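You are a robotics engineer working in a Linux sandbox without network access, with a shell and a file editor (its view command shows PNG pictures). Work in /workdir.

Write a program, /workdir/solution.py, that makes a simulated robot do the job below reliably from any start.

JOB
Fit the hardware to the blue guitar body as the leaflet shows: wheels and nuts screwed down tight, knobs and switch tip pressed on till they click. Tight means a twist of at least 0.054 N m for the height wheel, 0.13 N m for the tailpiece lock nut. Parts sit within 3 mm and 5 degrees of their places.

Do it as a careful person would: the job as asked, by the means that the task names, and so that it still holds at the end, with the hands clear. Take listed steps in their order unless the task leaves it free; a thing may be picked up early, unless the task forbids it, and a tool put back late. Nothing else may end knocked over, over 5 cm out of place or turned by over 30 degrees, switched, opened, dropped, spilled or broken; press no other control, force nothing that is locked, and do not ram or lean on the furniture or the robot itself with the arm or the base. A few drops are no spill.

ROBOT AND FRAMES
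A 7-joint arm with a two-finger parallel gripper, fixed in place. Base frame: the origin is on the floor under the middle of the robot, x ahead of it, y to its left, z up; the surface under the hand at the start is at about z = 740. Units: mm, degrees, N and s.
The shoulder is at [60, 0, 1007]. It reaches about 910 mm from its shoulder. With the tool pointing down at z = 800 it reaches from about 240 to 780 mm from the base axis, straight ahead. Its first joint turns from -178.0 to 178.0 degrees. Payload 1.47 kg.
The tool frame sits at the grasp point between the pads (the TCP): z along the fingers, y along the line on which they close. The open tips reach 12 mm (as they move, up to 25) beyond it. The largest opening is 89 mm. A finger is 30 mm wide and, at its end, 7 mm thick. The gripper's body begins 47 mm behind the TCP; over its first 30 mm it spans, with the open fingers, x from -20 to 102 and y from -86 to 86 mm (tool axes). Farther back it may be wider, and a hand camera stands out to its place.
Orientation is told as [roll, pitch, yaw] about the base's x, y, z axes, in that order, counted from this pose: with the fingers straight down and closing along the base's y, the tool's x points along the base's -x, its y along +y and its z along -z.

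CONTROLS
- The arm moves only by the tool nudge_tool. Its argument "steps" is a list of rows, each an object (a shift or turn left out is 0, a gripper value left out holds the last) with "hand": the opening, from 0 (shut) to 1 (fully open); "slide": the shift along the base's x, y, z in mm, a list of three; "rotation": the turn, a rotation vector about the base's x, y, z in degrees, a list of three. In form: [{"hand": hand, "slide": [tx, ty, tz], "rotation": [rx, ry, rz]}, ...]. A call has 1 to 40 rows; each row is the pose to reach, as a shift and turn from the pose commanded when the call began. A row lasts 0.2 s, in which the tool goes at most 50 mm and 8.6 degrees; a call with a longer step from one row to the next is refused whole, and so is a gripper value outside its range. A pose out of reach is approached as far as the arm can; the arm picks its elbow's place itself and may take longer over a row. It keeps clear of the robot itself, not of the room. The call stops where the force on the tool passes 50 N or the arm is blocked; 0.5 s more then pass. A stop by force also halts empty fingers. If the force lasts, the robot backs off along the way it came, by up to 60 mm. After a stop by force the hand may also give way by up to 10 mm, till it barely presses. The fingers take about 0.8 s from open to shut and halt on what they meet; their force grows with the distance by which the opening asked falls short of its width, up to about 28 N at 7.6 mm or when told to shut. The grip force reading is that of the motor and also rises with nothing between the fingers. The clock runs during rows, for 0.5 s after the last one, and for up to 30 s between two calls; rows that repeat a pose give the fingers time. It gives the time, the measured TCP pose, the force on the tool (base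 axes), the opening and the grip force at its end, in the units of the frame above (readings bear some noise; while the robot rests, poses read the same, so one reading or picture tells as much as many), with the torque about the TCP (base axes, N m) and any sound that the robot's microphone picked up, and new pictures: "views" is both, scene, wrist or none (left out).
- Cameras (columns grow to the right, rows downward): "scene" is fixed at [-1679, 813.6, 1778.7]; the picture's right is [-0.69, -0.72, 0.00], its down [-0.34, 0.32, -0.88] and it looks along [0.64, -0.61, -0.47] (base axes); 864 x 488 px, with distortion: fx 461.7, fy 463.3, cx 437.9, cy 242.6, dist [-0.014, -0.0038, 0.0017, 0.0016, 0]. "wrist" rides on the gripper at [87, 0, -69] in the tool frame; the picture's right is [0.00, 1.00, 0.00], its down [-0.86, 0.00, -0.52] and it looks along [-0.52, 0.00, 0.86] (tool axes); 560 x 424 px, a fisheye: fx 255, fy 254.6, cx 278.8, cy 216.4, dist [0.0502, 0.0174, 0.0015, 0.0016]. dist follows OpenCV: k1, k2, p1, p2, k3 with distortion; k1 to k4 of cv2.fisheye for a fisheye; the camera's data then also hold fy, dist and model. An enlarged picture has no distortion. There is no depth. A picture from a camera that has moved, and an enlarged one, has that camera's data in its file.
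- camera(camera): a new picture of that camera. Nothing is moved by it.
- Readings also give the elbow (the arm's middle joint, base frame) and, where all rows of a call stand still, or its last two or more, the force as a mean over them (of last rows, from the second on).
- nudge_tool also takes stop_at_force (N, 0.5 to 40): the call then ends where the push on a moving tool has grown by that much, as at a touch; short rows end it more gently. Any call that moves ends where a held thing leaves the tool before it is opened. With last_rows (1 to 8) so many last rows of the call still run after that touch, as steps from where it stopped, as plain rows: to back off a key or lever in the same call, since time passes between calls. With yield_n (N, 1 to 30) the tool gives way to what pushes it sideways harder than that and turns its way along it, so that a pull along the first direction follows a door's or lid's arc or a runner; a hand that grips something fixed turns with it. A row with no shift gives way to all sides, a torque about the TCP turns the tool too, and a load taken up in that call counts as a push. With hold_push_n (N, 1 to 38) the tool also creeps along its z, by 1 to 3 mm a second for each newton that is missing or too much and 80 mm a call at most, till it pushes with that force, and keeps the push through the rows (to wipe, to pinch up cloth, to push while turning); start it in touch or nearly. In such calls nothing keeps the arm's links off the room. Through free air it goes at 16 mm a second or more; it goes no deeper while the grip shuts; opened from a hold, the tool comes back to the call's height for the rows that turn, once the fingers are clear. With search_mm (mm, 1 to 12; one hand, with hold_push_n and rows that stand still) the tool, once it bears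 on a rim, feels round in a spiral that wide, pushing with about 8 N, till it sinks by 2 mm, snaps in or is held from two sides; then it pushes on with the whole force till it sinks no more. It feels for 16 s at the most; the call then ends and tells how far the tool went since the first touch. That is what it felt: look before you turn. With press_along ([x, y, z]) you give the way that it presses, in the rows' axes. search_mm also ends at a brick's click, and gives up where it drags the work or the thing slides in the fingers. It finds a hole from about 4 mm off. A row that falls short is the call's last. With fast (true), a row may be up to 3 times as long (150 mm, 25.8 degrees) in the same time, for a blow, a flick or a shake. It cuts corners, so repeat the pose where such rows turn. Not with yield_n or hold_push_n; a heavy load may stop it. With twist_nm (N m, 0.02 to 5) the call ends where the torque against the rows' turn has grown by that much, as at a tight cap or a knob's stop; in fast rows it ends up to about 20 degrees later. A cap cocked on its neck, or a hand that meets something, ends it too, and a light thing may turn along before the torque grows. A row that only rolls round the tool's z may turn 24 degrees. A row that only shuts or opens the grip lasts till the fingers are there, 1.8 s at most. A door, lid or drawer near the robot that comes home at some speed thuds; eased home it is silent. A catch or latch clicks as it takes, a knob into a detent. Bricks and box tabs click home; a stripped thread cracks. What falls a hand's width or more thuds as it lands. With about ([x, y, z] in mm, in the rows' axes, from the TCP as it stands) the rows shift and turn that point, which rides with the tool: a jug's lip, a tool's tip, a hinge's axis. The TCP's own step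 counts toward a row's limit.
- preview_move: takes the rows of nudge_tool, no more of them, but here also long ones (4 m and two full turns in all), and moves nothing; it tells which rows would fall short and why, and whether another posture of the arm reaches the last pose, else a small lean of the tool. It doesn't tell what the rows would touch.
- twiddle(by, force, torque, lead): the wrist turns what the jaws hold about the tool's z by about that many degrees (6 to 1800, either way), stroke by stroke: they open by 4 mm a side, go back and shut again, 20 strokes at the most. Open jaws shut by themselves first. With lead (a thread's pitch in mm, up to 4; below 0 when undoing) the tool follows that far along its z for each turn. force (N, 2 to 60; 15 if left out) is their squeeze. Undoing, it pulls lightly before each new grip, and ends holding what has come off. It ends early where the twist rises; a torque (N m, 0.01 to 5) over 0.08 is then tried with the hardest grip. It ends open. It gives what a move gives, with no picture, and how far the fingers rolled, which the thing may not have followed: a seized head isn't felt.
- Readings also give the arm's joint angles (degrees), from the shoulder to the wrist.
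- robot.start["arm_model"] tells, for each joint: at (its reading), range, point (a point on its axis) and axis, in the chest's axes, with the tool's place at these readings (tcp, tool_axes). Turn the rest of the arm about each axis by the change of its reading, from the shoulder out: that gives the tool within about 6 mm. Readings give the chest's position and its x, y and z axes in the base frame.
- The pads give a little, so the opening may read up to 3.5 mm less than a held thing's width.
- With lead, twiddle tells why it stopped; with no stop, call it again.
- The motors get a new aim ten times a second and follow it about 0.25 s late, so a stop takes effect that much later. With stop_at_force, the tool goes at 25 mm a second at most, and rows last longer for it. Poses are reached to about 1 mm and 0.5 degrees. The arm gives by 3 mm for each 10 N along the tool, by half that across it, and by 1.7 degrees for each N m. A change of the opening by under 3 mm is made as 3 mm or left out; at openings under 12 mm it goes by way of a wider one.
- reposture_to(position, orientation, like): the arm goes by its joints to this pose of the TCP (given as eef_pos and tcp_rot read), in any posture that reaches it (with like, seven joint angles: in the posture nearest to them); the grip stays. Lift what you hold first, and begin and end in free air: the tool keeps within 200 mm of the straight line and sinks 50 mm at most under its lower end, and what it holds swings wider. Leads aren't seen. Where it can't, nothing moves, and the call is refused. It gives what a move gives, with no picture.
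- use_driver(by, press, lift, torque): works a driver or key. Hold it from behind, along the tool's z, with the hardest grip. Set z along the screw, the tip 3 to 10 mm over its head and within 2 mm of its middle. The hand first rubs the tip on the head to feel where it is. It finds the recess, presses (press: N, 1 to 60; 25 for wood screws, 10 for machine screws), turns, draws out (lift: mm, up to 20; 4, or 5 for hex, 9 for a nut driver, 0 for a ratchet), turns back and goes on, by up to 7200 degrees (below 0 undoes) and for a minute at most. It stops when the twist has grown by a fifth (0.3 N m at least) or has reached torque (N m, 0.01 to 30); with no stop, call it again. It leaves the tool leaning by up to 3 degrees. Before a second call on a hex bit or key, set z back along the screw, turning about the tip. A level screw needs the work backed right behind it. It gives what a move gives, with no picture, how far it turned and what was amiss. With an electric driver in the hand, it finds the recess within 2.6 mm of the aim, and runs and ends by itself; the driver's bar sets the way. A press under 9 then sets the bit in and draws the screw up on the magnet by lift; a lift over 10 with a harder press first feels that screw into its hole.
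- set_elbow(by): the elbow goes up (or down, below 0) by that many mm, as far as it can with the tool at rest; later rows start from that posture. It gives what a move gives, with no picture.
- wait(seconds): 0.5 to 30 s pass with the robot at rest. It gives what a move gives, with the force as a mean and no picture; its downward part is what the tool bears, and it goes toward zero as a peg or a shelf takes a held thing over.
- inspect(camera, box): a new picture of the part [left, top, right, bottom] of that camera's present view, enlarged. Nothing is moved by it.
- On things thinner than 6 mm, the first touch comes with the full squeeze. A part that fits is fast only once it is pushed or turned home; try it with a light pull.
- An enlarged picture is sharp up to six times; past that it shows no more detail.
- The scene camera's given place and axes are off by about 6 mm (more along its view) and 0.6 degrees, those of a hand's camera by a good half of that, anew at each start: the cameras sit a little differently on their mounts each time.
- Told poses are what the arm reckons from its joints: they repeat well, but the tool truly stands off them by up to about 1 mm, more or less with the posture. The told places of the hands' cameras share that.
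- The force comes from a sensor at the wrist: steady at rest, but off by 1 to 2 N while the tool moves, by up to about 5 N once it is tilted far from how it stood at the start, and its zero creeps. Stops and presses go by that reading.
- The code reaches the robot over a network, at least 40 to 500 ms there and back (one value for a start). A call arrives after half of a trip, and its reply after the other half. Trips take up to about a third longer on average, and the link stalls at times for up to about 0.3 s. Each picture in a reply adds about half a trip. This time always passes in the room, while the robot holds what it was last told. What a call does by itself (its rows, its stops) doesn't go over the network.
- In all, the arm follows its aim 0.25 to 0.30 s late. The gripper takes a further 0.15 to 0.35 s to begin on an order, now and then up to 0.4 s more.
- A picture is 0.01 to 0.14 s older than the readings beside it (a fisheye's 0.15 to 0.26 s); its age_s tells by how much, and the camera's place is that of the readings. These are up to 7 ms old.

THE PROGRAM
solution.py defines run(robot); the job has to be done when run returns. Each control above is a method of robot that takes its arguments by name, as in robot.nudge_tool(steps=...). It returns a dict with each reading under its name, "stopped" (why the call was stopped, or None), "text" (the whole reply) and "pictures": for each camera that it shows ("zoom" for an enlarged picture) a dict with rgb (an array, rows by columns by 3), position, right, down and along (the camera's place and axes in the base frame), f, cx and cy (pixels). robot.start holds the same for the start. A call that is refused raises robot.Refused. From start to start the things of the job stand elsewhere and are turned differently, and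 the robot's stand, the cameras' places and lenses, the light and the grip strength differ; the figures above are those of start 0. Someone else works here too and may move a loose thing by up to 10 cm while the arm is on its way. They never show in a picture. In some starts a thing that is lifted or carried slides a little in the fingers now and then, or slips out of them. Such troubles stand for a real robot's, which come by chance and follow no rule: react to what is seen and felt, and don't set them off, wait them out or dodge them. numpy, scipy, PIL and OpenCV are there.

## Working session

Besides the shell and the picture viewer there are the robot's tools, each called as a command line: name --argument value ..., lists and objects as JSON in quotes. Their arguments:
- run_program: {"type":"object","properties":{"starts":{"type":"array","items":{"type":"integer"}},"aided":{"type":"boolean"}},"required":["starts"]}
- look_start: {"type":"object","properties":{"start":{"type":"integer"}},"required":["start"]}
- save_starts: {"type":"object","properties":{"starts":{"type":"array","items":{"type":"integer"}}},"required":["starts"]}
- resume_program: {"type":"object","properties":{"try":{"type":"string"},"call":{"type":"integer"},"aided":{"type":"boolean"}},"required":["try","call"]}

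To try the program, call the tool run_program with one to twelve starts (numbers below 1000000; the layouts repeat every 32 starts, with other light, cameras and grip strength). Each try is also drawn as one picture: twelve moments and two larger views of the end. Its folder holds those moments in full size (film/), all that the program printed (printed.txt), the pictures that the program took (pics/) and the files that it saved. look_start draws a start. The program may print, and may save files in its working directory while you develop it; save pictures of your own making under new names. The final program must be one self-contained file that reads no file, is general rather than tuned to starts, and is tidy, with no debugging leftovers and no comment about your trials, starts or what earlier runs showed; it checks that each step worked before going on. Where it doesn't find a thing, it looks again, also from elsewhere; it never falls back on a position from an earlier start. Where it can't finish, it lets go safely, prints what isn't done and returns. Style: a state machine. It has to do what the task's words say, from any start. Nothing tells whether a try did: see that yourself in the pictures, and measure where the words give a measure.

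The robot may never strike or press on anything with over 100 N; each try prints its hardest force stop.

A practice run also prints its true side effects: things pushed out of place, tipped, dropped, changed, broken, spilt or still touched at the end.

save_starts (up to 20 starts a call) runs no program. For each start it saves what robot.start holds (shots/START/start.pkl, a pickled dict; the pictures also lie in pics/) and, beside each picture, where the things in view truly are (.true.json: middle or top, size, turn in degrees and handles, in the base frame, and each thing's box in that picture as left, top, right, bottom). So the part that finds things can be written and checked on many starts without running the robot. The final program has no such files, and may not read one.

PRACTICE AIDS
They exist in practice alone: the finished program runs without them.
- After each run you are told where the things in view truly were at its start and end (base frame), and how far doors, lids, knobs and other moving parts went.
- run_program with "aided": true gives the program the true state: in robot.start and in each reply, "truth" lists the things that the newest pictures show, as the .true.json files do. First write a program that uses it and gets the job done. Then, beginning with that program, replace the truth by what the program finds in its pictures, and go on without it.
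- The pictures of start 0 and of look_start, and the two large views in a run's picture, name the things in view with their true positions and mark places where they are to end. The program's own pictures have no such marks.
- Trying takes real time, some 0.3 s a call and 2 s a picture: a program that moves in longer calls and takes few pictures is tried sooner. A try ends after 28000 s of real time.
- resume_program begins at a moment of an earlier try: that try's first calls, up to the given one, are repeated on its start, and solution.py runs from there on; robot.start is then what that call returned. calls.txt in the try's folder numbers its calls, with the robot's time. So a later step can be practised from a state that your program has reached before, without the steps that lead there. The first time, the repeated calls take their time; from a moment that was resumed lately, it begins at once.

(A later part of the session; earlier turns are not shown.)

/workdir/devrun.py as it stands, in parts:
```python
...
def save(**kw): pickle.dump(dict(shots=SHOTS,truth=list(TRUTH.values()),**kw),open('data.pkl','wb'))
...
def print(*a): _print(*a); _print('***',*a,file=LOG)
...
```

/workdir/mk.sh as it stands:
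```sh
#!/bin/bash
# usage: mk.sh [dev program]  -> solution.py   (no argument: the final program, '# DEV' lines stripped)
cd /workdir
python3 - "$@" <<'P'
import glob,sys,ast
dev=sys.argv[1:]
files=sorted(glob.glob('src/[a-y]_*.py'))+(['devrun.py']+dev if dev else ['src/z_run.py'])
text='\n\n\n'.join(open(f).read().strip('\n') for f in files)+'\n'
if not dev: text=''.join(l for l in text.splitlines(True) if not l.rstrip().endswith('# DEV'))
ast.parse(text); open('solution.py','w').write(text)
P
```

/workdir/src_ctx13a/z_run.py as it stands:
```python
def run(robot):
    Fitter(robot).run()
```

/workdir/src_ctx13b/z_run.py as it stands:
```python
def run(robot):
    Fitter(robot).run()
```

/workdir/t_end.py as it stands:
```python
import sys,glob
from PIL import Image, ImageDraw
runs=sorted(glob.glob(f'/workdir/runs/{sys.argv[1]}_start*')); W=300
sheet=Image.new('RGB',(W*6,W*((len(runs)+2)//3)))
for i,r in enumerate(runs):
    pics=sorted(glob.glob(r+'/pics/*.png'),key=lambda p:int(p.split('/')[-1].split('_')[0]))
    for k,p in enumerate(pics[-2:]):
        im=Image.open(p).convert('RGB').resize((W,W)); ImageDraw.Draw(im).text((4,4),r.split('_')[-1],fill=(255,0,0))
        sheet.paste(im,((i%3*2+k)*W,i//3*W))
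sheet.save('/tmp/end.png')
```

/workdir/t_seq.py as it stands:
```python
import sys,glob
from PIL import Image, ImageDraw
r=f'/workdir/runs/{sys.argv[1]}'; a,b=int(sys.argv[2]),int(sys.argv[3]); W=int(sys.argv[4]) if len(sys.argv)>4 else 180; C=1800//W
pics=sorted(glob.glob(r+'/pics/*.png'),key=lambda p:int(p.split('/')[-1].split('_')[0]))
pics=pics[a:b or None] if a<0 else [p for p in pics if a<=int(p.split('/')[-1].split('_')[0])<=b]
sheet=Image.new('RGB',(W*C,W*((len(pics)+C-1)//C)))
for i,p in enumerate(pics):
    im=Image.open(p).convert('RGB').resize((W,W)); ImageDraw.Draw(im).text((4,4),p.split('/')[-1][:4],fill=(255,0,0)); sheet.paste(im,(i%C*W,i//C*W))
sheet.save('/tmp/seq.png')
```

run_program --starts '[30,2014,2052,2053]' --aided true

```text
start 30: the program ran to its end; ended at 11 s after 4 calls; force stops 0; side effects: none; picture: runs/061_start30/film.png
truly, at the start (base frame, mm): gold humbucker middle [587.0, 334.0, 766.0], turned -174.0 degrees; pickup ring middle [436.0, 340.0, 764.0], turned -90.0 degrees; black humbucker middle [538.0, 231.0, 766.0], turned 1.0 degrees; pickup ring middle [436.0, 260.0, 764.0], turned -90.0 degrees; saddle bridge middle [306.0, 397.0, 747.0], turned 92.0 degrees; tailpiece middle [304.0, 282.0, 758.0], turned 71.0 degrees; tailpiece spacer middle [368.0, -340.0, 765.0], turned -90.0 degrees; tailpiece spacer middle [368.0, -395.0, 765.0], turned -90.0 degrees; switch ring middle [336.0, -465.0, 762.0], turned -90.0 degrees; height wheel middle [311.0, -340.0, 764.0], turned -90.0 degrees; tailpiece lock nut middle [247.0, -184.0, 745.0], turned -160.0 degrees; height wheel middle [311.0, -395.0, 764.0], turned -90.0 degrees; tailpiece lock nut middle [262.0, -317.0, 758.0], turned -27.0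 degrees; amber speed knob middle [461.0, -322.0, 760.0], turned 80.0 degrees; amber speed knob middle [538.0, -402.0, 760.0], turned -62.0 degrees; black speed knob middle [627.0, -199.0, 747.0], turned -48.0 degrees
truly, at the end (base frame, mm): gold humbucker middle [587.0, 334.0, 766.0], turned -174.0 degrees; pickup ring middle [436.0, 340.0, 764.0], turned -90.0 degrees; black humbucker middle [538.0, 231.0, 766.0], turned 1.0 degrees; pickup ring middle [436.0, 260.0, 764.0], turned -90.0 degrees; saddle bridge middle [306.0, 397.0, 747.0], turned 92.0 degrees; tailpiece middle [304.0, 282.0, 758.0], turned 71.0 degrees; tailpiece spacer middle [368.0, -340.0, 765.0], turned -90.0 degrees; tailpiece spacer middle [368.0, -395.0, 765.0], turned -90.0 degrees; switch ring middle [336.0, -465.0, 762.0], turned -90.0 degrees; height wheel middle [311.0, -340.0, 764.0], turned -90.0 degrees; tailpiece lock nut middle [247.0, -184.0, 745.0], turned -160.0 degrees; height wheel middle [311.0, -395.0, 764.0], turned -90.0 degrees; tailpiece lock nut middle [262.0, -317.0, 758.0], turned -27.0 degrees; amber speed knob middle [461.0, -322.0, 760.0], turned 80.0 degrees; amber speed knob middle [538.0, -402.0, 760.0], turned -62.0 degrees; black speed knob middle [627.0, -199.0, 747.0], turned -48.0 degrees
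4 [ 17.8 -39.9 -15.9 137.3 -14.4  67.3  31.4]

start 2014: the program ran to its end; ended at 11 s after 4 calls; force stops 0; side effects: none; picture: runs/061_start2014/film.png
truly, at the start (base frame, mm): gold humbucker middle [587.0, 334.0, 766.0], turned -174.0 degrees; pickup ring middle [436.0, 340.0, 764.0], turned -90.0 degrees; black humbucker middle [538.0, 231.0, 766.0], turned 1.0 degrees; pickup ring middle [436.0, 260.0, 764.0], turned -90.0 degrees; saddle bridge middle [306.0, 397.0, 747.0], turned 92.0 degrees; tailpiece middle [304.0, 282.0, 758.0], turned 71.0 degrees; tailpiece spacer middle [368.0, -340.0, 765.0], turned -90.0 degrees; tailpiece spacer middle [368.0, -395.0, 765.0], turned -90.0 degrees; switch ring middle [336.0, -465.0, 762.0], turned -90.0 degrees; height wheel middle [311.0, -340.0, 764.0], turned -90.0 degrees; tailpiece lock nut middle [247.0, -184.0, 745.0], turned -160.0 degrees; height wheel middle [311.0, -395.0, 764.0], turned -90.0 degrees; tailpiece lock nut middle [262.0, -317.0, 758.0], turned -27.0 degrees; amber speed knob middle [461.0, -322.0, 760.0], turned 80.0 degrees; amber speed knob middle [538.0, -402.0, 760.0], turned -62.0 degrees; black speed knob middle [627.0, -199.0, 747.0], turned -48.0 degrees
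truly, at the end (base frame, mm): gold humbucker middle [587.0, 334.0, 766.0], turned -174.0 degrees; pickup ring middle [436.0, 340.0, 764.0], turned -90.0 degrees; black humbucker middle [538.0, 231.0, 766.0], turned 1.0 degrees; pickup ring middle [436.0, 260.0, 764.0], turned -90.0 degrees; saddle bridge middle [306.0, 397.0, 747.0], turned 92.0 degrees; tailpiece middle [304.0, 282.0, 758.0], turned 71.0 degrees; tailpiece spacer middle [368.0, -340.0, 765.0], turned -90.0 degrees; tailpiece spacer middle [368.0, -395.0, 765.0], turned -90.0 degrees; switch ring middle [336.0, -465.0, 762.0], turned -90.0 degrees; height wheel middle [311.0, -340.0, 764.0], turned -90.0 degrees; tailpiece lock nut middle [247.0, -184.0, 745.0], turned -160.0 degrees; height wheel middle [311.0, -395.0, 764.0], turned -90.0 degrees; tailpiece lock nut middle [262.0, -317.0, 758.0], turned -27.0 degrees; amber speed knob middle [461.0, -322.0, 760.0], turned 80.0 degrees; amber speed knob middle [538.0, -402.0, 760.0], turned -62.0 degrees; black speed knob middle [627.0, -199.0, 747.0], turned -48.0 degrees
4 [ 15.5 -39.6 -15.5 137.3 -13.7  66.9  30.5]

start 2052: the program ran to its end; ended at 14 s after 4 calls; force stops 0; side effects: none; picture: runs/061_start2052/film.png
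truly, at the start (base frame, mm): gold humbucker middle [257.0, 690.0, 766.0], turned -143.0 degrees; pickup ring middle [174.0, 584.0, 764.0], turned -45.0 degrees; black humbucker middle [339.0, 631.0, 766.0], turned 89.0 degrees; pickup ring middle [231.0, 527.0, 764.0], turned -45.0 degrees; saddle bridge middle [52.0, 522.0, 760.0], turned 26.0 degrees; tailpiece middle [122.0, 437.0, 758.0], turned -64.0 degrees; switch ring middle [672.0, -56.0, 762.0], turned -45.0 degrees; height wheel middle [566.0, 15.0, 764.0], turned -45.0 degrees; tailpiece lock nut middle [753.0, 278.0, 745.0], turned -179.0 degrees; height wheel middle [605.0, -24.0, 764.0], turned -45.0 degrees; tailpiece lock nut middle [724.0, 139.0, 758.0], turned 89.0 degrees; amber speed knob middle [534.0, -42.0, 753.0], turned -15.0 degrees; amber speed knob middle [689.0, 341.0, 747.0], turned 153.0 degrees; black speed knob middle [645.0, 71.0, 760.0], turned -47.0 degrees; black speed knob middle [663.0, 162.0, 760.0], turned 53.0 degrees
truly, at the end (base frame, mm): gold humbucker middle [257.0, 690.0, 766.0], turned -143.0 degrees; pickup ring middle [174.0, 584.0, 764.0], turned -45.0 degrees; black humbucker middle [339.0, 631.0, 766.0], turned 89.0 degrees; pickup ring middle [231.0, 527.0, 764.0], turned -45.0 degrees; saddle bridge middle [52.0, 522.0, 760.0], turned 26.0 degrees; tailpiece middle [122.0, 437.0, 758.0], turned -64.0 degrees; tailpiece spacer middle [607.0, 55.0, 765.0], turned -45.0 degrees; tailpiece spacer middle [646.0, 16.0, 765.0], turned -45.0 degrees; switch ring middle [672.0, -56.0, 762.0], turned -45.0 degrees; height wheel middle [566.0, 15.0, 764.0], turned -45.0 degrees; tailpiece lock nut middle [753.0, 278.0, 745.0], turned -179.0 degrees; height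 wheel middle [605.0, -24.0, 764.0], turned -45.0 degrees; tailpiece lock nut middle [724.0, 139.0, 758.0], turned 89.0 degrees; amber speed knob middle [534.0, -42.0, 753.0], turned -15.0 degrees; amber speed knob middle [689.0, 341.0, 747.0], turned 153.0 degrees; black speed knob middle [645.0, 71.0, 760.0], turned -47.0 degrees
4 [ 17.4 -17.6  19.1 121.6   6.2  60.2  13.1]

start 2053: the program ran to its end; ended at 17 s after 5 calls; force stops 0; side effects: none; picture: runs/061_start2053/film.png
truly, at the start (base frame, mm): gold humbucker middle [180.0, 713.0, 766.0], turned 12.0 degrees; pickup ring middle [33.0, 655.0, 764.0], turned -45.0 degrees; black humbucker middle [173.0, 572.0, 766.0], turned -62.0 degrees; pickup ring middle [89.0, 598.0, 764.0], turned -45.0 degrees; saddle bridge middle [76.0, 340.0, 747.0], turned -141.0 degrees; tailpiece middle [-43.0, 532.0, 758.0], turned 92.0 degrees; tailpiece spacer middle [465.0, 126.0, 765.0], turned -45.0 degrees; tailpiece spacer middle [504.0, 87.0, 765.0], turned -45.0 degrees; switch ring middle [531.0, 15.0, 762.0], turned -45.0 degrees; height wheel middle [425.0, 86.0, 764.0], turned -45.0 degrees; tailpiece lock nut middle [567.0, 158.0, 758.0], turned -137.0 degrees; height wheel middle [464.0, 47.0, 764.0], turned -45.0 degrees; tailpiece lock nut middle [385.0, 38.0, 745.0], turned -162.0 degrees; amber speed knob middle [604.0, 195.0, 760.0], turned 4.0 degrees; amber speed knob middle [318.0, 108.0, 754.0], turned 140.0 degrees; black speed knob middle [642.0, 306.0, 754.0], turned -147.0 degrees
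truly, at the end (base frame, mm): gold humbucker middle [180.0, 713.0, 766.0], turned 12.0 degrees; pickup ring middle [33.0, 655.0, 764.0], turned -45.0 degrees; black humbucker middle [173.0, 572.0, 766.0], turned -62.0 degrees; pickup ring middle [89.0, 598.0, 764.0], turned -45.0 degrees; saddle bridge middle [76.0, 340.0, 747.0], turned -141.0 degrees; tailpiece middle [-43.0, 532.0, 758.0], turned 92.0 degrees; tailpiece spacer middle [465.0, 126.0, 765.0], turned -45.0 degrees; tailpiece spacer middle [504.0, 87.0, 765.0], turned -45.0 degrees; switch ring middle [531.0, 15.0, 762.0], turned -45.0 degrees; height wheel middle [425.0, 86.0, 764.0], turned -45.0 degrees; tailpiece lock nut middle [567.0, 158.0, 758.0], turned -137.0 degrees; height wheel middle [464.0, 47.0, 764.0], turned -45.0 degrees; tailpiece lock nut middle [385.0, 38.0, 745.0], turned -162.0 degrees; amber speed knob middle [604.0, 195.0, 760.0], turned 4.0 degrees; amber speed knob middle [318.0, 108.0, 754.0], turned 140.0 degrees; black speed knob middle [642.0, 306.0, 754.0], turned -147.0 degrees
5 [ 27.2 -30.4  21.1 131.   13.9  63.4 -11.7]
```

```bash
cd /workdir; ./mk.sh; python3 t_names.py | tail -4; cp solution.py final_v2.py; cp -r src src_ctx13c; grep -c -E "DEV|Spy|note\(\"" solution.py
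```

```text
unused ['POST', 'POT', 'STUD', 'block', 'run']
methods unused ['survey', 'next_step', 'plan', 'make_room', 'pick', 'hover', 'insert', 'screw', 'press', 'check', 'recover', 'give_up']
attrs unused set()
long [1689] 2334
0
```

run_program --starts '[3006,3008,3009,3011,3012,3013,3015,3016,3019,3020,3021,3023]'

```text
start 3006: the program ran to its end; ended at 2517 s after 840 calls; force stops 0; side effects: none; picture: runs/062_start3006/film.png
truly, at the start (base frame, mm): gold humbucker middle [587.0, 334.0, 766.0], turned -174.0 degrees; pickup ring middle [436.0, 340.0, 764.0], turned -90.0 degrees; black humbucker middle [538.0, 231.0, 766.0], turned 1.0 degrees; pickup ring middle [436.0, 260.0, 764.0], turned -90.0 degrees; saddle bridge middle [306.0, 397.0, 747.0], turned 92.0 degrees; tailpiece middle [304.0, 282.0, 758.0], turned 71.0 degrees; tailpiece spacer middle [368.0, -340.0, 765.0], turned -90.0 degrees; tailpiece spacer middle [368.0, -395.0, 765.0], turned -90.0 degrees; switch ring middle [336.0, -465.0, 762.0], turned -90.0 degrees; height wheel middle [311.0, -340.0, 764.0], turned -90.0 degrees; tailpiece lock nut middle [247.0, -184.0, 745.0], turned -160.0 degrees; height wheel middle [311.0, -395.0, 764.0], turned -90.0 degrees; tailpiece lock nut middle [262.0, -317.0, 758.0], turned -27.0 degrees; amber speed knob middle [461.0, -322.0, 760.0], turned 80.0 degrees; amber speed knob middle [538.0, -402.0, 760.0], turned -62.0 degrees; black speed knob middle [627.0, -199.0, 747.0], turned -48.0 degrees
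truly, at the end (base frame, mm): gold humbucker middle [436.0, 27.0, 794.0], turned 90.0 degrees; pickup ring middle [436.0, 27.0, 800.0], turned -90.0 degrees; black humbucker middle [436.0, -75.0, 794.0], turned 90.0 degrees; pickup ring middle [436.0, -75.0, 800.0], turned -90.0 degrees; saddle bridge middle [436.0, -119.0, 811.0], turned -90.0 degrees; tailpiece middle [436.0, -162.0, 810.0], turned 90.0 degrees; tailpiece spacer middle [477.0, -163.0, 801.0], turned -102.0 degrees; switch ring middle [520.0, 47.0, 798.0], turned -38.0 degrees; height wheel middle [473.0, -119.0, 801.0], turned -82.0 degrees; tailpiece lock nut middle [477.0, -163.0, 821.0], turned -42.0 degrees; height wheel middle [399.0, -119.0, 801.0], turned -76.0 degrees; tailpiece lock nut middle [395.0, -163.0, 821.0], turned -43.0 degrees; amber speed knob middle [348.0, -135.0, 806.0], turned 134.0 degrees; amber speed knob middle [360.0, -187.0, 806.0], turned -88.0 degrees; black speed knob middle [324.0, -217.0, 806.0], turned 96.0 degrees; black speed knob middle [308.0, -165.0, 806.0], turned 159.0 degrees
Trouble in HOVER: the arm did not get where it was sent (stopped in row 7: the held thing left the tool; the commanded pose is now the measured one)

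start 3008: the program ran to its end; ended at 2400 s after 841 calls; force stops 0; side effects: none; picture: runs/062_start3008/film.png
truly, at the start (base frame, mm): gold humbucker middle [133.0, 697.0, 766.0], turned -25.0 degrees; pickup ring middle [68.0, 619.0, 764.0], turned -45.0 degrees; black humbucker middle [208.0, 611.0, 766.0], turned -146.0 degrees; pickup ring middle [124.0, 563.0, 764.0], turned -45.0 degrees; saddle bridge middle [-8.0, 511.0, 760.0], turned -154.0 degrees; tailpiece middle [-12.0, 623.0, 745.0], turned -49.0 degrees; tailpiece spacer middle [501.0, 91.0, 765.0], turned -45.0 degrees; tailpiece spacer middle [540.0, 52.0, 765.0], turned -45.0 degrees; switch ring middle [566.0, -21.0, 762.0], turned -45.0 degrees; height wheel middle [460.0, 50.0, 764.0], turned -45.0 degrees; tailpiece lock nut middle [418.0, 28.0, 758.0], turned -140.0 degrees; height wheel middle [499.0, 11.0, 764.0], turned -45.0 degrees; tailpiece lock nut middle [479.0, 117.0, 758.0], turned 162.0 degrees; amber speed knob middle [597.0, 110.0, 760.0], turned -177.0 degrees; amber speed knob middle [525.0, 126.0, 760.0], turned 133.0 degrees; black speed knob middle [692.0, 202.0, 760.0], turned -43.0 degrees
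truly, at the end (base frame, mm): gold humbucker middle [290.0, 398.0, 794.0], turned -45.0 degrees; pickup ring middle [290.0, 397.0, 800.0], turned -45.0 degrees; black humbucker middle [361.0, 326.0, 794.0], turned 135.0 degrees; pickup ring middle [361.0, 326.0, 800.0], turned -45.0 degrees; saddle bridge middle [392.0, 295.0, 811.0], turned 135.0 degrees; tailpiece middle [423.0, 263.0, 810.0], turned -46.0 degrees; tailpiece spacer middle [452.0, 291.0, 801.0], turned -43.0 degrees; switch ring middle [334.0, 471.0, 798.0], turned -9.0 degrees; height wheel middle [418.0, 320.0, 801.0], turned -37.0 degrees; tailpiece lock nut middle [394.0, 234.0, 821.0], turned -69.0 degrees; height wheel middle [366.0, 268.0, 801.0], turned -25.0 degrees; tailpiece lock nut middle [452.0, 292.0, 821.0], turned -167.0 degrees; amber speed knob middle [386.0, 193.0, 806.0], turned -135.0 degrees; amber speed knob middle [341.0, 221.0, 806.0], turned 167.0 degrees; black speed knob middle [334.0, 171.0, 806.0], turned -68.0 degrees; black speed knob middle [382.0, 146.0, 806.0], turned -127.0 degrees
The pickup ring does not sit at its place

start 3009: the program ran to its end; ended at 2486 s after 951 calls; force stops 0; side effects: none; picture: runs/062_start3009/film.png
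truly, at the start (base frame, mm): gold humbucker middle [220.0, 771.0, 766.0], turned -45.0 degrees; pickup ring middle [139.0, 690.0, 764.0], turned -45.0 degrees; black humbucker middle [258.0, 590.0, 766.0], turned -32.0 degrees; pickup ring middle [195.0, 634.0, 764.0], turned -45.0 degrees; saddle bridge middle [-19.0, 615.0, 747.0], turned 129.0 degrees; tailpiece middle [59.0, 561.0, 758.0], turned -45.0 degrees; tailpiece spacer middle [571.0, 161.0, 765.0], turned -45.0 degrees; tailpiece spacer middle [610.0, 122.0, 765.0], turned -45.0 degrees; switch ring middle [637.0, 50.0, 762.0], turned -45.0 degrees; height wheel middle [531.0, 121.0, 764.0], turned -45.0 degrees; tailpiece lock nut middle [468.0, 99.0, 749.0], turned -79.0 degrees; amber speed knob middle [662.0, 297.0, 760.0], turned -153.0 degrees; amber speed knob middle [677.0, 191.0, 760.0], turned 80.0 degrees; black speed knob middle [715.0, 387.0, 747.0], turned 148.0 degrees; black speed knob middle [648.0, 153.0, 760.0], turned -173.0 degrees; guitar body middle [425.0, 403.0, 788.0], turned -45.0 degrees
truly, at the end (base frame, mm): gold humbucker middle [360.0, 469.0, 794.0], turned -46.0 degrees; pickup ring middle [360.0, 469.0, 800.0], turned -46.0 degrees; black humbucker middle [433.0, 397.0, 794.0], turned -45.0 degrees; pickup ring middle [433.0, 397.0, 800.0], turned -46.0 degrees; saddle bridge middle [464.0, 365.0, 811.0], turned -45.0 degrees; tailpiece middle [495.0, 335.0, 810.0], turned -46.0 degrees; tailpiece spacer middle [524.0, 364.0, 801.0], turned -50.0 degrees; switch ring middle [406.0, 542.0, 798.0], turned -27.0 degrees; height wheel middle [490.0, 392.0, 801.0], turned -41.0 degrees; tailpiece lock nut middle [524.0, 363.0, 821.0], turned -55.0 degrees; height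 wheel middle [437.0, 339.0, 801.0], turned -38.0 degrees; tailpiece lock nut middle [466.0, 305.0, 821.0], turned -102.0 degrees; amber speed knob middle [458.0, 264.0, 806.0], turned -86.0 degrees; amber speed knob middle [413.0, 292.0, 806.0], turned 135.0 degrees; black speed knob middle [405.0, 243.0, 806.0], turned 156.0 degrees; black speed knob middle [454.0, 217.0, 806.0], turned -135.0 degrees
The pickup ring does not sit at its place

start 3011: the program ran to its end; ended at 2421 s after 867 calls; force stops 0; side effects: none; picture: runs/062_start3011/film.png
truly, at the start (base frame, mm): gold humbucker middle [624.0, 403.0, 766.0], turned 117.0 degrees; pickup ring middle [486.0, 390.0, 764.0], turned -90.0 degrees; black humbucker middle [634.0, 257.0, 766.0], turned 163.0 degrees; pickup ring middle [486.0, 310.0, 764.0], turned -90.0 degrees; saddle bridge middle [312.0, 428.0, 760.0], turned -149.0 degrees; tailpiece middle [371.0, 320.0, 758.0], turned -90.0 degrees; tailpiece spacer middle [418.0, -290.0, 765.0], turned -90.0 degrees; tailpiece spacer middle [418.0, -345.0, 765.0], turned -90.0 degrees; switch ring middle [386.0, -415.0, 762.0], turned -90.0 degrees; height wheel middle [361.0, -290.0, 764.0], turned -90.0 degrees; tailpiece lock nut middle [615.0, -244.0, 758.0], turned 93.0 degrees; height wheel middle [361.0, -345.0, 764.0], turned -90.0 degrees; tailpiece lock nut middle [305.0, -246.0, 748.0], turned 90.0 degrees; amber speed knob middle [659.0, -306.0, 760.0], turned -23.0 degrees; amber speed knob middle [300.0, -167.0, 753.0], turned -153.0 degrees; black speed knob middle [459.0, -340.0, 760.0], turned -166.0 degrees
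truly, at the end (base frame, mm): gold humbucker middle [487.0, 77.0, 794.0], turned 90.0 degrees; pickup ring middle [487.0, 78.0, 800.0], turned -90.0 degrees; black humbucker middle [486.0, -26.0, 794.0], turned 90.0 degrees; pickup ring middle [486.0, -25.0, 800.0], turned -90.0 degrees; saddle bridge middle [486.0, -69.0, 811.0], turned 90.0 degrees; tailpiece middle [486.0, -113.0, 810.0], turned -90.0 degrees; tailpiece spacer middle [527.0, -114.0, 801.0], turned -99.0 degrees; switch ring middle [570.0, 97.0, 798.0], turned -37.0 degrees; height wheel middle [523.0, -69.0, 801.0], turned -85.0 degrees; tailpiece lock nut middle [527.0, -113.0, 821.0], turned 56.0 degrees; height wheel middle [449.0, -69.0, 801.0], turned -83.0 degrees; tailpiece lock nut middle [445.0, -113.0, 821.0], turned 173.0 degrees; amber speed knob middle [398.0, -85.0, 806.0], turned 61.0 degrees; amber speed knob middle [410.0, -137.0, 806.0], turned -156.0 degrees; black speed knob middle [374.0, -167.0, 806.0], turned -176.0 degrees; black speed knob middle [358.0, -115.0, 806.0], turned 30.0 degrees
Trouble in HOVER: the arm did not get where it was sent (stopped in row 10: the held thing left the tool; the commanded pose is now the measured one)

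start 3012: the program ran to its end; ended at 2498 s after 869 calls; force stops 0; side effects: none; picture: runs/062_start3012/film.png
truly, at the start (base frame, mm): gold humbucker middle [257.0, 690.0, 766.0], turned -143.0 degrees; pickup ring middle [174.0, 584.0, 764.0], turned -45.0 degrees; black humbucker middle [339.0, 631.0, 766.0], turned 89.0 degrees; pickup ring middle [231.0, 527.0, 764.0], turned -45.0 degrees; saddle bridge middle [52.0, 522.0, 760.0], turned 26.0 degrees; tailpiece middle [122.0, 437.0, 758.0], turned -64.0 degrees; tailpiece spacer middle [607.0, 55.0, 765.0], turned -45.0 degrees; switch ring middle [672.0, -56.0, 762.0], turned -45.0 degrees; height wheel middle [566.0, 15.0, 764.0], turned -45.0 degrees; tailpiece lock nut middle [753.0, 278.0, 745.0], turned -179.0 degrees; height wheel middle [605.0, -24.0, 764.0], turned -45.0 degrees; tailpiece lock nut middle [724.0, 139.0, 758.0], turned 89.0 degrees; amber speed knob middle [534.0, -42.0, 753.0], turned -15.0 degrees; amber speed knob middle [689.0, 341.0, 747.0], turned 153.0 degrees; black speed knob middle [645.0, 71.0, 760.0], turned -47.0 degrees; black speed knob middle [663.0, 162.0, 760.0], turned 53.0 degrees
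truly, at the end (base frame, mm): gold humbucker middle [396.0, 362.0, 794.0], turned 135.0 degrees; pickup ring middle [396.0, 363.0, 800.0], turned -45.0 degrees; black humbucker middle [468.0, 291.0, 794.0], turned 135.0 degrees; pickup ring middle [468.0, 291.0, 800.0], turned -45.0 degrees; saddle bridge middle [499.0, 259.0, 811.0], turned -45.0 degrees; tailpiece middle [529.0, 228.0, 810.0], turned -45.0 degrees; tailpiece spacer middle [559.0, 257.0, 801.0], turned -39.0 degrees; switch ring middle [441.0, 436.0, 798.0], turned -9.0 degrees; height wheel middle [525.0, 285.0, 801.0], turned -41.0 degrees; tailpiece lock nut middle [501.0, 199.0, 821.0], turned 179.0 degrees; height wheel middle [472.0, 233.0, 801.0], turned -93.0 degrees; tailpiece lock nut middle [559.0, 257.0, 821.0], turned 61.0 degrees; amber speed knob middle [493.0, 157.0, 806.0], turned -3.0 degrees; amber speed knob middle [448.0, 186.0, 806.0], turned -31.0 degrees; black speed knob middle [488.0, 111.0, 806.0], turned -75.0 degrees; black speed knob middle [440.0, 136.0, 806.0], turned 124.0 degrees

start 3013: the program ran to its end; ended at 2333 s after 897 calls; force stops 0; side effects: none; picture: runs/062_start3013/film.png
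truly, at the start (base frame, mm): gold humbucker middle [180.0, 713.0, 766.0], turned 12.0 degrees; pickup ring middle [33.0, 655.0, 764.0], turned -45.0 degrees; black humbucker middle [173.0, 572.0, 766.0], turned -62.0 degrees; pickup ring middle [89.0, 598.0, 764.0], turned -45.0 degrees; saddle bridge middle [76.0, 340.0, 747.0], turned -141.0 degrees; tailpiece middle [-43.0, 532.0, 758.0], turned 92.0 degrees; switch ring middle [531.0, 15.0, 762.0], turned -45.0 degrees; height wheel middle [425.0, 86.0, 764.0], turned -45.0 degrees; tailpiece lock nut middle [567.0, 158.0, 758.0], turned -137.0 degrees; height wheel middle [464.0, 47.0, 764.0], turned -45.0 degrees; tailpiece lock nut middle [385.0, 38.0, 745.0], turned -162.0 degrees; amber speed knob middle [604.0, 195.0, 760.0], turned 4.0 degrees; amber speed knob middle [318.0, 108.0, 754.0], turned 140.0 degrees; black speed knob middle [642.0, 306.0, 754.0], turned -147.0 degrees; black speed knob middle [617.0, 264.0, 760.0], turned 71.0 degrees; guitar body middle [319.0, 367.0, 788.0], turned -45.0 degrees
truly, at the end (base frame, mm): gold humbucker middle [254.0, 434.0, 794.0], turned -45.0 degrees; pickup ring middle [255.0, 433.0, 800.0], turned -45.0 degrees; black humbucker middle [326.0, 361.0, 794.0], turned -45.0 degrees; pickup ring middle [327.0, 361.0, 800.0], turned -45.0 degrees; saddle bridge middle [357.0, 330.0, 811.0], turned -45.0 degrees; tailpiece middle [388.0, 300.0, 810.0], turned -46.0 degrees; tailpiece spacer middle [418.0, 328.0, 801.0], turned -1.0 degrees; tailpiece spacer middle [359.0, 271.0, 801.0], turned 3.0 degrees; switch ring middle [299.0, 507.0, 798.0], turned -9.0 degrees; height wheel middle [383.0, 356.0, 801.0], turned -50.0 degrees; tailpiece lock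 nut middle [359.0, 270.0, 821.0], turned 177.0 degrees; height wheel middle [331.0, 304.0, 801.0], turned -37.0 degrees; tailpiece lock nut middle [417.0, 328.0, 821.0], turned 157.0 degrees; amber speed knob middle [306.0, 257.0, 806.0], turned -7.0 degrees; amber speed knob middle [352.0, 228.0, 806.0], turned -170.0 degrees; black speed knob middle [347.0, 182.0, 806.0], turned -114.0 degrees
Trouble in RESTAGE: the arm did not get where it was sent (stopped in row 11: the held thing left the tool; the commanded pose is now the measured one)
Trouble in HOVER: the arm did not get where it was sent (stopped in row 7: the held thing left the tool; the commanded pose is now the measured one)

start 3015: the program ran to its end; ended at 2695 s after 882 calls; force stops 0; side effects: none; picture: runs/062_start3015/film.png
truly, at the start (base frame, mm): gold humbucker middle [201.0, 727.0, 766.0], turned 149.0 degrees; pickup ring middle [103.0, 584.0, 764.0], turned -45.0 degrees; black humbucker middle [311.0, 581.0, 766.0], turned -125.0 degrees; pickup ring middle [160.0, 528.0, 764.0], turned -45.0 degrees; saddle bridge middle [211.0, 651.0, 760.0], turned -43.0 degrees; tailpiece middle [-45.0, 531.0, 753.0], turned 177.0 degrees; tailpiece spacer middle [536.0, 55.0, 765.0], turned -45.0 degrees; tailpiece spacer middle [575.0, 16.0, 765.0], turned -45.0 degrees; switch ring middle [602.0, -56.0, 762.0], turned -45.0 degrees; height wheel middle [496.0, 15.0, 764.0], turned -45.0 degrees; tailpiece lock nut middle [668.0, 115.0, 758.0], turned 87.0 degrees; height wheel middle [535.0, -24.0, 764.0], turned -45.0 degrees; tailpiece lock nut middle [532.0, 112.0, 758.0], turned -63.0 degrees; amber speed knob middle [694.0, 225.0, 760.0], turned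 -52.0 degrees; amber speed knob middle [428.0, -8.0, 747.0], turned 119.0 degrees; black speed knob middle [653.0, 168.0, 760.0], turned 138.0 degrees
truly, at the end (base frame, mm): gold humbucker middle [324.0, 363.0, 794.0], turned 135.0 degrees; pickup ring middle [325.0, 363.0, 800.0], turned -45.0 degrees; black humbucker middle [397.0, 291.0, 794.0], turned 135.0 degrees; pickup ring middle [397.0, 292.0, 800.0], turned -45.0 degrees; saddle bridge middle [428.0, 260.0, 811.0], turned -45.0 degrees; tailpiece middle [458.0, 229.0, 810.0], turned 135.0 degrees; tailpiece spacer middle [488.0, 257.0, 801.0], turned -41.0 degrees; tailpiece spacer middle [430.0, 200.0, 801.0], turned -55.0 degrees; switch ring middle [370.0, 437.0, 798.0], turned 40.0 degrees; height wheel middle [454.0, 286.0, 801.0], turned -38.0 degrees; tailpiece lock nut middle [488.0, 257.0, 821.0], turned 54.0 degrees; height wheel middle [402.0, 233.0, 801.0], turned -24.0 degrees; tailpiece lock nut middle [430.0, 200.0, 821.0], turned -39.0 degrees; amber speed knob middle [377.0, 186.0, 806.0], turned -28.0 degrees; amber speed knob middle [422.0, 158.0, 806.0], turned 130.0 degrees; black speed knob middle [418.0, 111.0, 806.0], turned 163.0 degrees
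Trouble in RESTAGE: the arm did not get where it was sent (stopped in row 12: the held thing left the tool; the commanded pose is now the measured one)
Trouble in RESTAGE: the arm did not get where it was sent (stopped in row 6: the held thing left the tool; the commanded pose is now the measured one)
Trouble in HOVER: the arm did not get where it was sent (stopped in row 12: the held thing left the tool; the commanded pose is now the measured one)
Trouble in HOVER: the arm did not get where it was sent (stopped in row 8: the held thing left the tool; the commanded pose is now the measured one)

start 3016: the program ran to its end; ended at 2281 s after 859 calls; force stops 0; side effects: none; picture: runs/062_start3016/film.png
truly, at the start (base frame, mm): gold humbucker middle [119.0, 756.0, 763.0], turned -87.0 degrees; pickup ring middle [68.0, 619.0, 764.0], turned -45.0 degrees; black humbucker middle [243.0, 668.0, 766.0], turned -1.0 degrees; pickup ring middle [124.0, 563.0, 764.0], turned -45.0 degrees; saddle bridge middle [21.0, 395.0, 747.0], turned 47.0 degrees; tailpiece middle [-30.0, 515.0, 758.0], turned -70.0 degrees; tailpiece spacer middle [501.0, 91.0, 765.0], turned -45.0 degrees; tailpiece spacer middle [540.0, 52.0, 765.0], turned -45.0 degrees; switch ring middle [566.0, -21.0, 762.0], turned -45.0 degrees; height wheel middle [460.0, 50.0, 764.0], turned -45.0 degrees; tailpiece lock nut middle [412.0, 64.0, 758.0], turned -155.0 degrees; height wheel middle [499.0, 11.0, 764.0], turned -45.0 degrees; tailpiece lock nut middle [456.0, -32.0, 745.0], turned -118.0 degrees; amber speed knob middle [670.0, 177.0, 760.0], turned 45.0 degrees; amber speed knob middle [553.0, 129.0, 760.0], turned -56.0 degrees; black speed knob middle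 [617.0, 151.0, 760.0], turned 103.0 degrees
truly, at the end (base frame, mm): gold humbucker middle [290.0, 398.0, 794.0], turned -45.0 degrees; pickup ring middle [290.0, 399.0, 800.0], turned -45.0 degrees; black humbucker middle [362.0, 327.0, 794.0], turned -45.0 degrees; pickup ring middle [362.0, 327.0, 800.0], turned -45.0 degrees; saddle bridge middle [392.0, 295.0, 811.0], turned 135.0 degrees; tailpiece middle [424.0, 264.0, 810.0], turned 135.0 degrees; tailpiece spacer middle [452.0, 293.0, 801.0], turned -43.0 degrees; tailpiece spacer middle [395.0, 235.0, 801.0], turned -43.0 degrees; switch ring middle [335.0, 471.0, 798.0], turned -9.0 degrees; height wheel middle [419.0, 321.0, 801.0], turned -39.0 degrees; tailpiece lock nut middle [453.0, 292.0, 821.0], turned -162.0 degrees; height wheel middle [366.0, 268.0, 801.0], turned -2.0 degrees; tailpiece lock nut middle [394.0, 234.0, 821.0], turned -174.0 degrees; amber speed knob middle [341.0, 221.0, 806.0], turned 81.0 degrees; amber speed knob middle [387.0, 193.0, 806.0], turned -17.0 degrees; black speed knob middle [334.0, 172.0, 806.0], turned 93.0 degrees
Trouble in HOVER: the arm did not get where it was sent (stopped in row 13: the held thing left the tool; the commanded pose is now the measured one)

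start 3019: the program ran to its end; ended at 2386 s after 860 calls; force stops 0; side effects: none; picture: runs/062_start3019/film.png
truly, at the start (base frame, mm): gold humbucker middle [327.0, 301.0, 766.0], turned -164.0 degrees; pickup ring middle [436.0, 340.0, 764.0], turned -90.0 degrees; black humbucker middle [566.0, 247.0, 766.0], turned 2.0 degrees; pickup ring middle [436.0, 260.0, 764.0], turned -90.0 degrees; saddle bridge middle [334.0, 397.0, 747.0], turned 89.0 degrees; tailpiece middle [575.0, 401.0, 745.0], turned 99.0 degrees; tailpiece spacer middle [368.0, -340.0, 765.0], turned -90.0 degrees; tailpiece spacer middle [368.0, -395.0, 765.0], turned -90.0 degrees; switch ring middle [336.0, -465.0, 762.0], turned -90.0 degrees; height wheel middle [311.0, -340.0, 764.0], turned -90.0 degrees; tailpiece lock nut middle [443.0, -346.0, 758.0], turned 147.0 degrees; height wheel middle [311.0, -395.0, 764.0], turned -90.0 degrees; tailpiece lock nut middle [426.0, -395.0, 758.0], turned -90.0 degrees; amber speed knob middle [490.0, -311.0, 760.0], turned -67.0 degrees; amber speed knob middle [624.0, -218.0, 747.0], turned -154.0 degrees; black speed knob middle [628.0, -332.0, 747.0], turned -62.0 degrees
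truly, at the end (base frame, mm): gold humbucker middle [436.0, 27.0, 794.0], turned 90.0 degrees; pickup ring middle [437.0, 27.0, 800.0], turned -90.0 degrees; black humbucker middle [436.0, -76.0, 794.0], turned -90.0 degrees; pickup ring middle [437.0, -75.0, 800.0], turned -90.0 degrees; saddle bridge middle [436.0, -120.0, 811.0], turned 90.0 degrees; tailpiece middle [436.0, -163.0, 810.0], turned 89.0 degrees; tailpiece spacer middle [477.0, -164.0, 801.0], turned -101.0 degrees; switch ring middle [520.0, 46.0, 798.0], turned -50.0 degrees; height wheel middle [473.0, -119.0, 801.0], turned -65.0 degrees; tailpiece lock nut middle [477.0, -163.0, 821.0], turned 154.0 degrees; height wheel middle [399.0, -119.0, 801.0], turned -71.0 degrees; tailpiece lock nut middle [395.0, -163.0, 821.0], turned -121.0 degrees; amber speed knob middle [360.0, -187.0, 806.0], turned 5.0 degrees; amber speed knob middle [348.0, -135.0, 806.0], turned 23.0 degrees; black speed knob middle [324.0, -217.0, 806.0], turned 46.0 degrees; black speed knob middle [308.0, -165.0, 806.0], turned -158.0 degrees

start 3020: the program ran to its end; ended at 2149 s after 787 calls; force stops 0; side effects: none; picture: runs/062_start3020/film.png
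truly, at the start (base frame, mm): gold humbucker middle [527.0, 368.0, 766.0], turned -156.0 degrees; pickup ring middle [436.0, 340.0, 764.0], turned -90.0 degrees; black humbucker middle [551.0, 260.0, 766.0], turned -90.0 degrees; pickup ring middle [436.0, 260.0, 764.0], turned -90.0 degrees; saddle bridge middle [319.0, 354.0, 760.0], turned 31.0 degrees; tailpiece middle [321.0, 270.0, 758.0], turned -90.0 degrees; tailpiece spacer middle [368.0, -340.0, 765.0], turned -90.0 degrees; tailpiece spacer middle [368.0, -395.0, 765.0], turned -90.0 degrees; switch ring middle [336.0, -465.0, 762.0], turned -90.0 degrees; height wheel middle [311.0, -340.0, 764.0], turned -90.0 degrees; tailpiece lock nut middle [326.0, -305.0, 758.0], turned 107.0 degrees; height wheel middle [311.0, -395.0, 764.0], turned -90.0 degrees; tailpiece lock nut middle [437.0, -385.0, 758.0], turned -40.0 degrees; amber speed knob middle [274.0, -402.0, 760.0], turned -1.0 degrees; amber speed knob middle [407.0, -332.0, 760.0], turned -46.0 degrees; black speed knob middle [455.0, -315.0, 760.0], turned -117.0 degrees
truly, at the end (base frame, mm): gold humbucker middle [436.0, 27.0, 794.0], turned -90.0 degrees; pickup ring middle [436.0, 27.0, 800.0], turned -90.0 degrees; black humbucker middle [436.0, -74.0, 794.0], turned -90.0 degrees; pickup ring middle [437.0, -75.0, 800.0], turned -90.0 degrees; saddle bridge middle [436.0, -119.0, 811.0], turned -90.0 degrees; tailpiece middle [436.0, -163.0, 810.0], turned -91.0 degrees; tailpiece spacer middle [477.0, -163.0, 801.0], turned -83.0 degrees; switch ring middle [520.0, 47.0, 798.0], turned -53.0 degrees; height wheel middle [473.0, -119.0, 801.0], turned -82.0 degrees; tailpiece lock nut middle [395.0, -163.0, 821.0], turned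 61.0 degrees; height wheel middle [399.0, -119.0, 801.0], turned -139.0 degrees; tailpiece lock nut middle [477.0, -163.0, 821.0], turned -72.0 degrees; amber speed knob middle [348.0, -135.0, 806.0], turned 23.0 degrees; amber speed knob middle [360.0, -187.0, 806.0], turned -58.0 degrees; black speed knob middle [308.0, -165.0, 806.0], turned -64.0 degrees; black speed knob middle [324.0, -217.0, 806.0], turned -86.0 degrees
Trouble in HOVER: the arm did not get where it was sent (stopped in row 23: the held thing left the tool; the commanded pose is now the measured one)

start 3021: the program ran to its end; ended at 2392 s after 857 calls; force stops 0; side effects: none; picture: runs/062_start3021/film.png
truly, at the start (base frame, mm): gold humbucker middle [755.0, 458.0, 760.0], turned 97.0 degrees; pickup ring middle [586.0, 390.0, 764.0], turned -90.0 degrees; black humbucker middle [628.0, 240.0, 766.0], turned 71.0 degrees; pickup ring middle [586.0, 310.0, 764.0], turned -90.0 degrees; saddle bridge middle [685.0, 424.0, 760.0], turned -163.0 degrees; tailpiece middle [390.0, 240.0, 745.0], turned -1.0 degrees; tailpiece spacer middle [518.0, -290.0, 765.0], turned -90.0 degrees; tailpiece spacer middle [518.0, -345.0, 765.0], turned -90.0 degrees; switch ring middle [486.0, -415.0, 762.0], turned -90.0 degrees; height wheel middle [461.0, -290.0, 764.0], turned -90.0 degrees; tailpiece lock nut middle [398.0, -356.0, 745.0], turned 172.0 degrees; height wheel middle [461.0, -345.0, 764.0], turned -90.0 degrees; tailpiece lock nut middle [505.0, -254.0, 758.0], turned -145.0 degrees; amber speed knob middle [575.0, -283.0, 760.0], turned 175.0 degrees; amber speed knob middle [737.0, -295.0, 760.0], turned -81.0 degrees; black speed knob middle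 [733.0, -250.0, 760.0], turned -12.0 degrees
truly, at the end (base frame, mm): gold humbucker middle [586.0, 77.0, 794.0], turned 90.0 degrees; pickup ring middle [586.0, 77.0, 800.0], turned -90.0 degrees; black humbucker middle [586.0, -25.0, 794.0], turned 90.0 degrees; pickup ring middle [586.0, -25.0, 800.0], turned -90.0 degrees; saddle bridge middle [586.0, -70.0, 811.0], turned -90.0 degrees; tailpiece middle [586.0, -113.0, 810.0], turned 90.0 degrees; tailpiece spacer middle [627.0, -114.0, 801.0], turned -97.0 degrees; switch ring middle [670.0, 97.0, 798.0], turned -5.0 degrees; height wheel middle [623.0, -69.0, 801.0], turned -97.0 degrees; tailpiece lock nut middle [545.0, -113.0, 821.0], turned 123.0 degrees; height wheel middle [549.0, -69.0, 801.0], turned -87.0 degrees; tailpiece lock nut middle [627.0, -113.0, 821.0], turned -117.0 degrees; amber speed knob middle [498.0, -85.0, 806.0], turned 162.0 degrees; amber speed knob middle [510.0, -137.0, 806.0], turned -30.0 degrees; black speed knob middle [458.0, -115.0, 806.0], turned -175.0 degrees; black speed knob middle [474.0, -167.0, 806.0], turned -21.0 degrees

start 3023: the program ran to its end; ended at 2441 s after 903 calls; force stops 0; side effects: none; picture: runs/062_start3023/film.png
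truly, at the start (base frame, mm): gold humbucker middle [230.0, 823.0, 759.0], turned 143.0 degrees; pickup ring middle [174.0, 655.0, 764.0], turned -45.0 degrees; black humbucker middle [141.0, 507.0, 766.0], turned -127.0 degrees; pickup ring middle [231.0, 598.0, 764.0], turned -45.0 degrees; saddle bridge middle [59.0, 580.0, 760.0], turned -2.0 degrees; tailpiece middle [101.0, 453.0, 749.0], turned 39.0 degrees; tailpiece spacer middle [607.0, 126.0, 765.0], turned -45.0 degrees; tailpiece spacer middle [646.0, 87.0, 765.0], turned -45.0 degrees; switch ring middle [672.0, 15.0, 762.0], turned -45.0 degrees; height wheel middle [566.0, 86.0, 764.0], turned -45.0 degrees; tailpiece lock nut middle [571.0, 24.0, 758.0], turned -164.0 degrees; height wheel middle [605.0, 47.0, 764.0], turned -45.0 degrees; tailpiece lock nut middle [654.0, 122.0, 758.0], turned -79.0 degrees; amber speed knob middle [717.0, 374.0, 753.0], turned -111.0 degrees; black speed knob middle [773.0, 285.0, 760.0], turned -39.0 degrees; black speed knob middle [700.0, 167.0, 760.0], turned -29.0 degrees
truly, at the end (base frame, mm): gold humbucker middle [395.0, 434.0, 794.0], turned -45.0 degrees; pickup ring middle [395.0, 434.0, 800.0], turned -45.0 degrees; black humbucker middle [468.0, 362.0, 794.0], turned 136.0 degrees; pickup ring middle [468.0, 362.0, 800.0], turned -45.0 degrees; saddle bridge middle [499.0, 330.0, 811.0], turned -45.0 degrees; tailpiece middle [529.0, 299.0, 810.0], turned 134.0 degrees; tailpiece spacer middle [559.0, 328.0, 801.0], turned -45.0 degrees; tailpiece spacer middle [501.0, 270.0, 801.0], turned -40.0 degrees; switch ring middle [441.0, 507.0, 798.0], turned -9.0 degrees; height wheel middle [525.0, 356.0, 801.0], turned -61.0 degrees; tailpiece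 lock nut middle [501.0, 270.0, 821.0], turned -169.0 degrees; height wheel middle [472.0, 304.0, 801.0], turned -42.0 degrees; tailpiece lock nut middle [559.0, 328.0, 821.0], turned -107.0 degrees; amber speed knob middle [493.0, 228.0, 806.0], turned -134.0 degrees; amber speed knob middle [448.0, 256.0, 806.0], turned -9.0 degrees; black speed knob middle [440.0, 207.0, 806.0], turned -25.0 degrees
```

```bash
cd /workdir; ./py t_end.py 062; cat runs/062_start3008/printed.txt; grep -v -E "nudge_tool|inspect|set_elbow" runs/062_start3008/calls.txt | awk '{printf "%s:%s ", $1,$4}'
```

```text
The pickup ring does not sit at its place
214:twiddle 216:twiddle 257:twiddle 259:twiddle 372:twiddle 374:twiddle 376:twiddle 430:twiddle 432:twiddle 434:twiddle 
```

View /tmp/end.png

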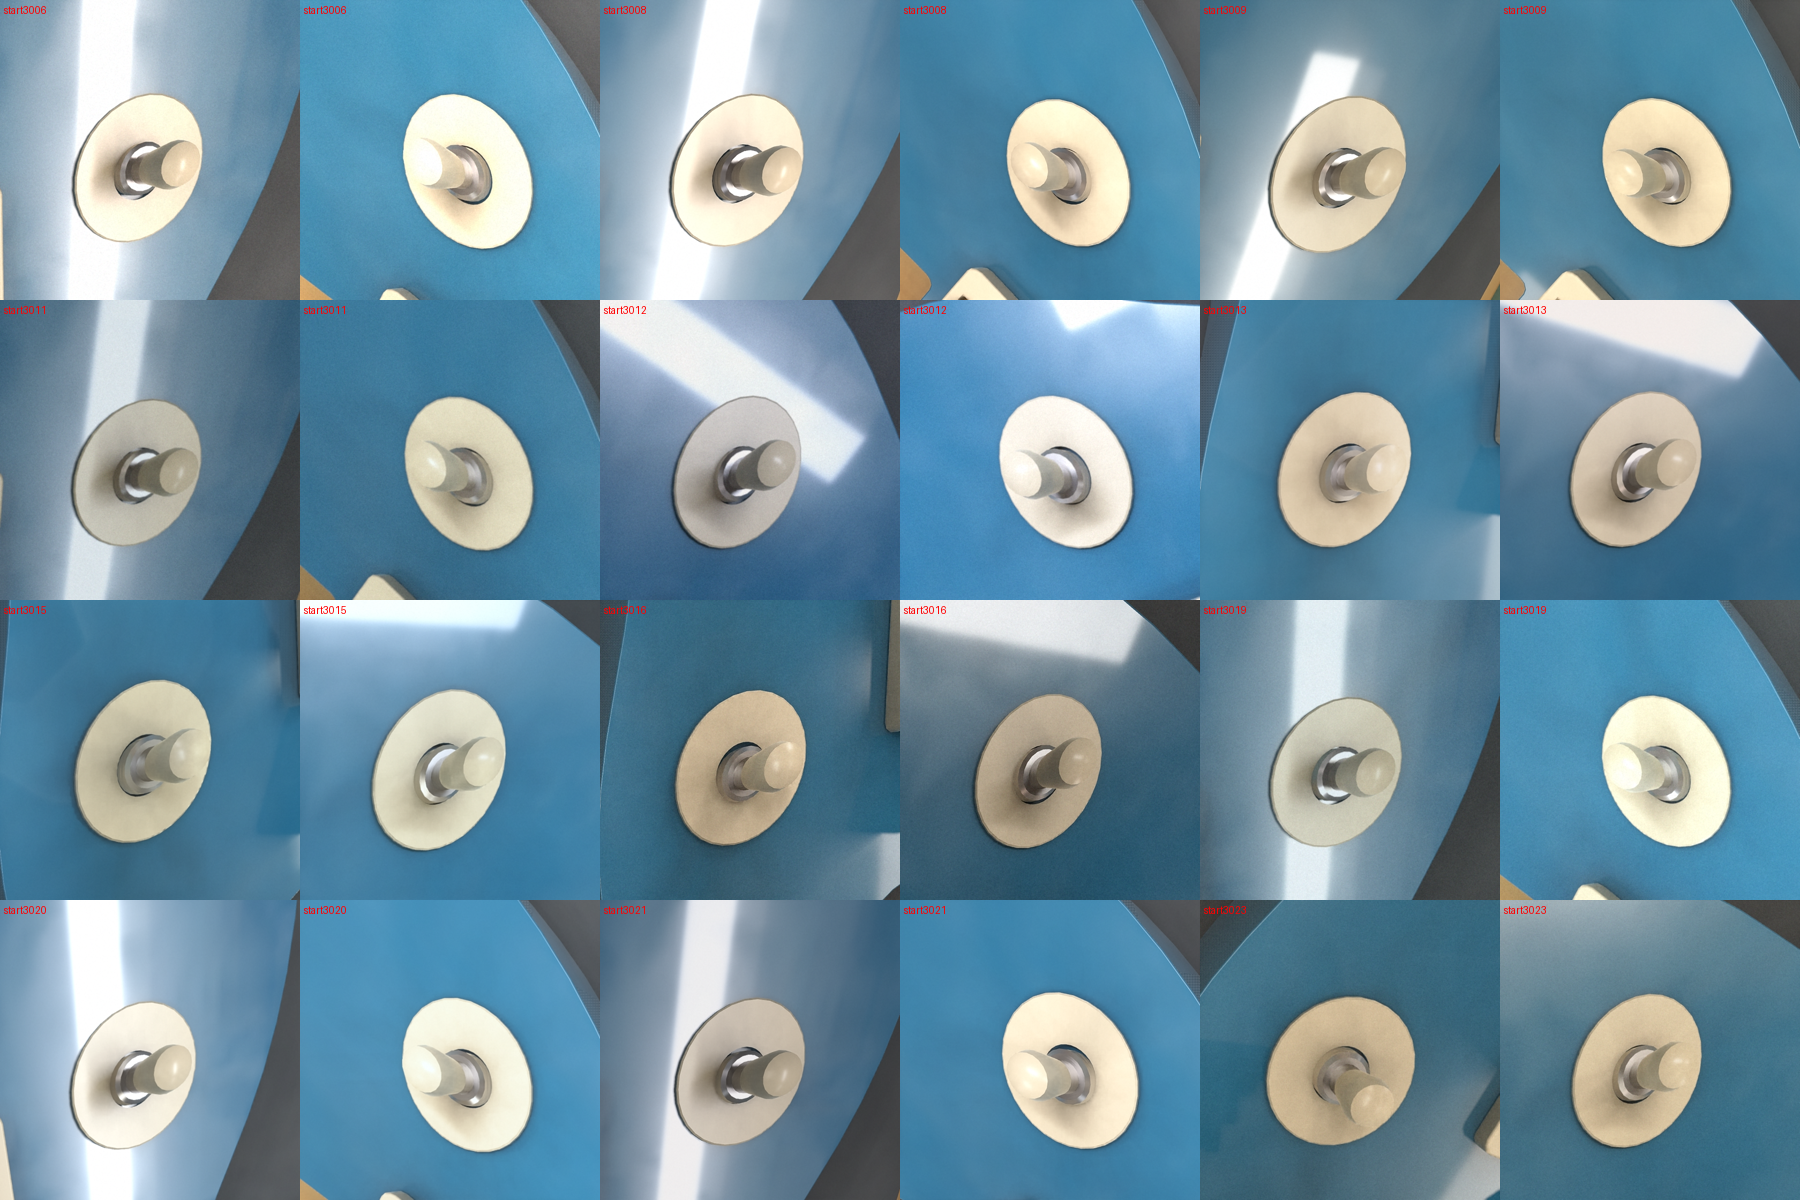

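```bash
cd /workdir; ./py t_seq.py 062_start3008 530 700 150; cp /tmp/seq.png /tmp/s1.png; ./py t_seq.py 062_start3009 650 800 150; python3 -c "
from PIL import Image
a,b=Image.open('/tmp/s1.png'),Image.open('/tmp/seq.png'); c=Image.new('RGB',(1800,a.height+b.height+20)); c.paste(a,(0,0)); c.paste(b,(0,a.height+20)); c.save('/tmp/seq.png'); print(c.size)"
```

```text
(1800, 920)
```

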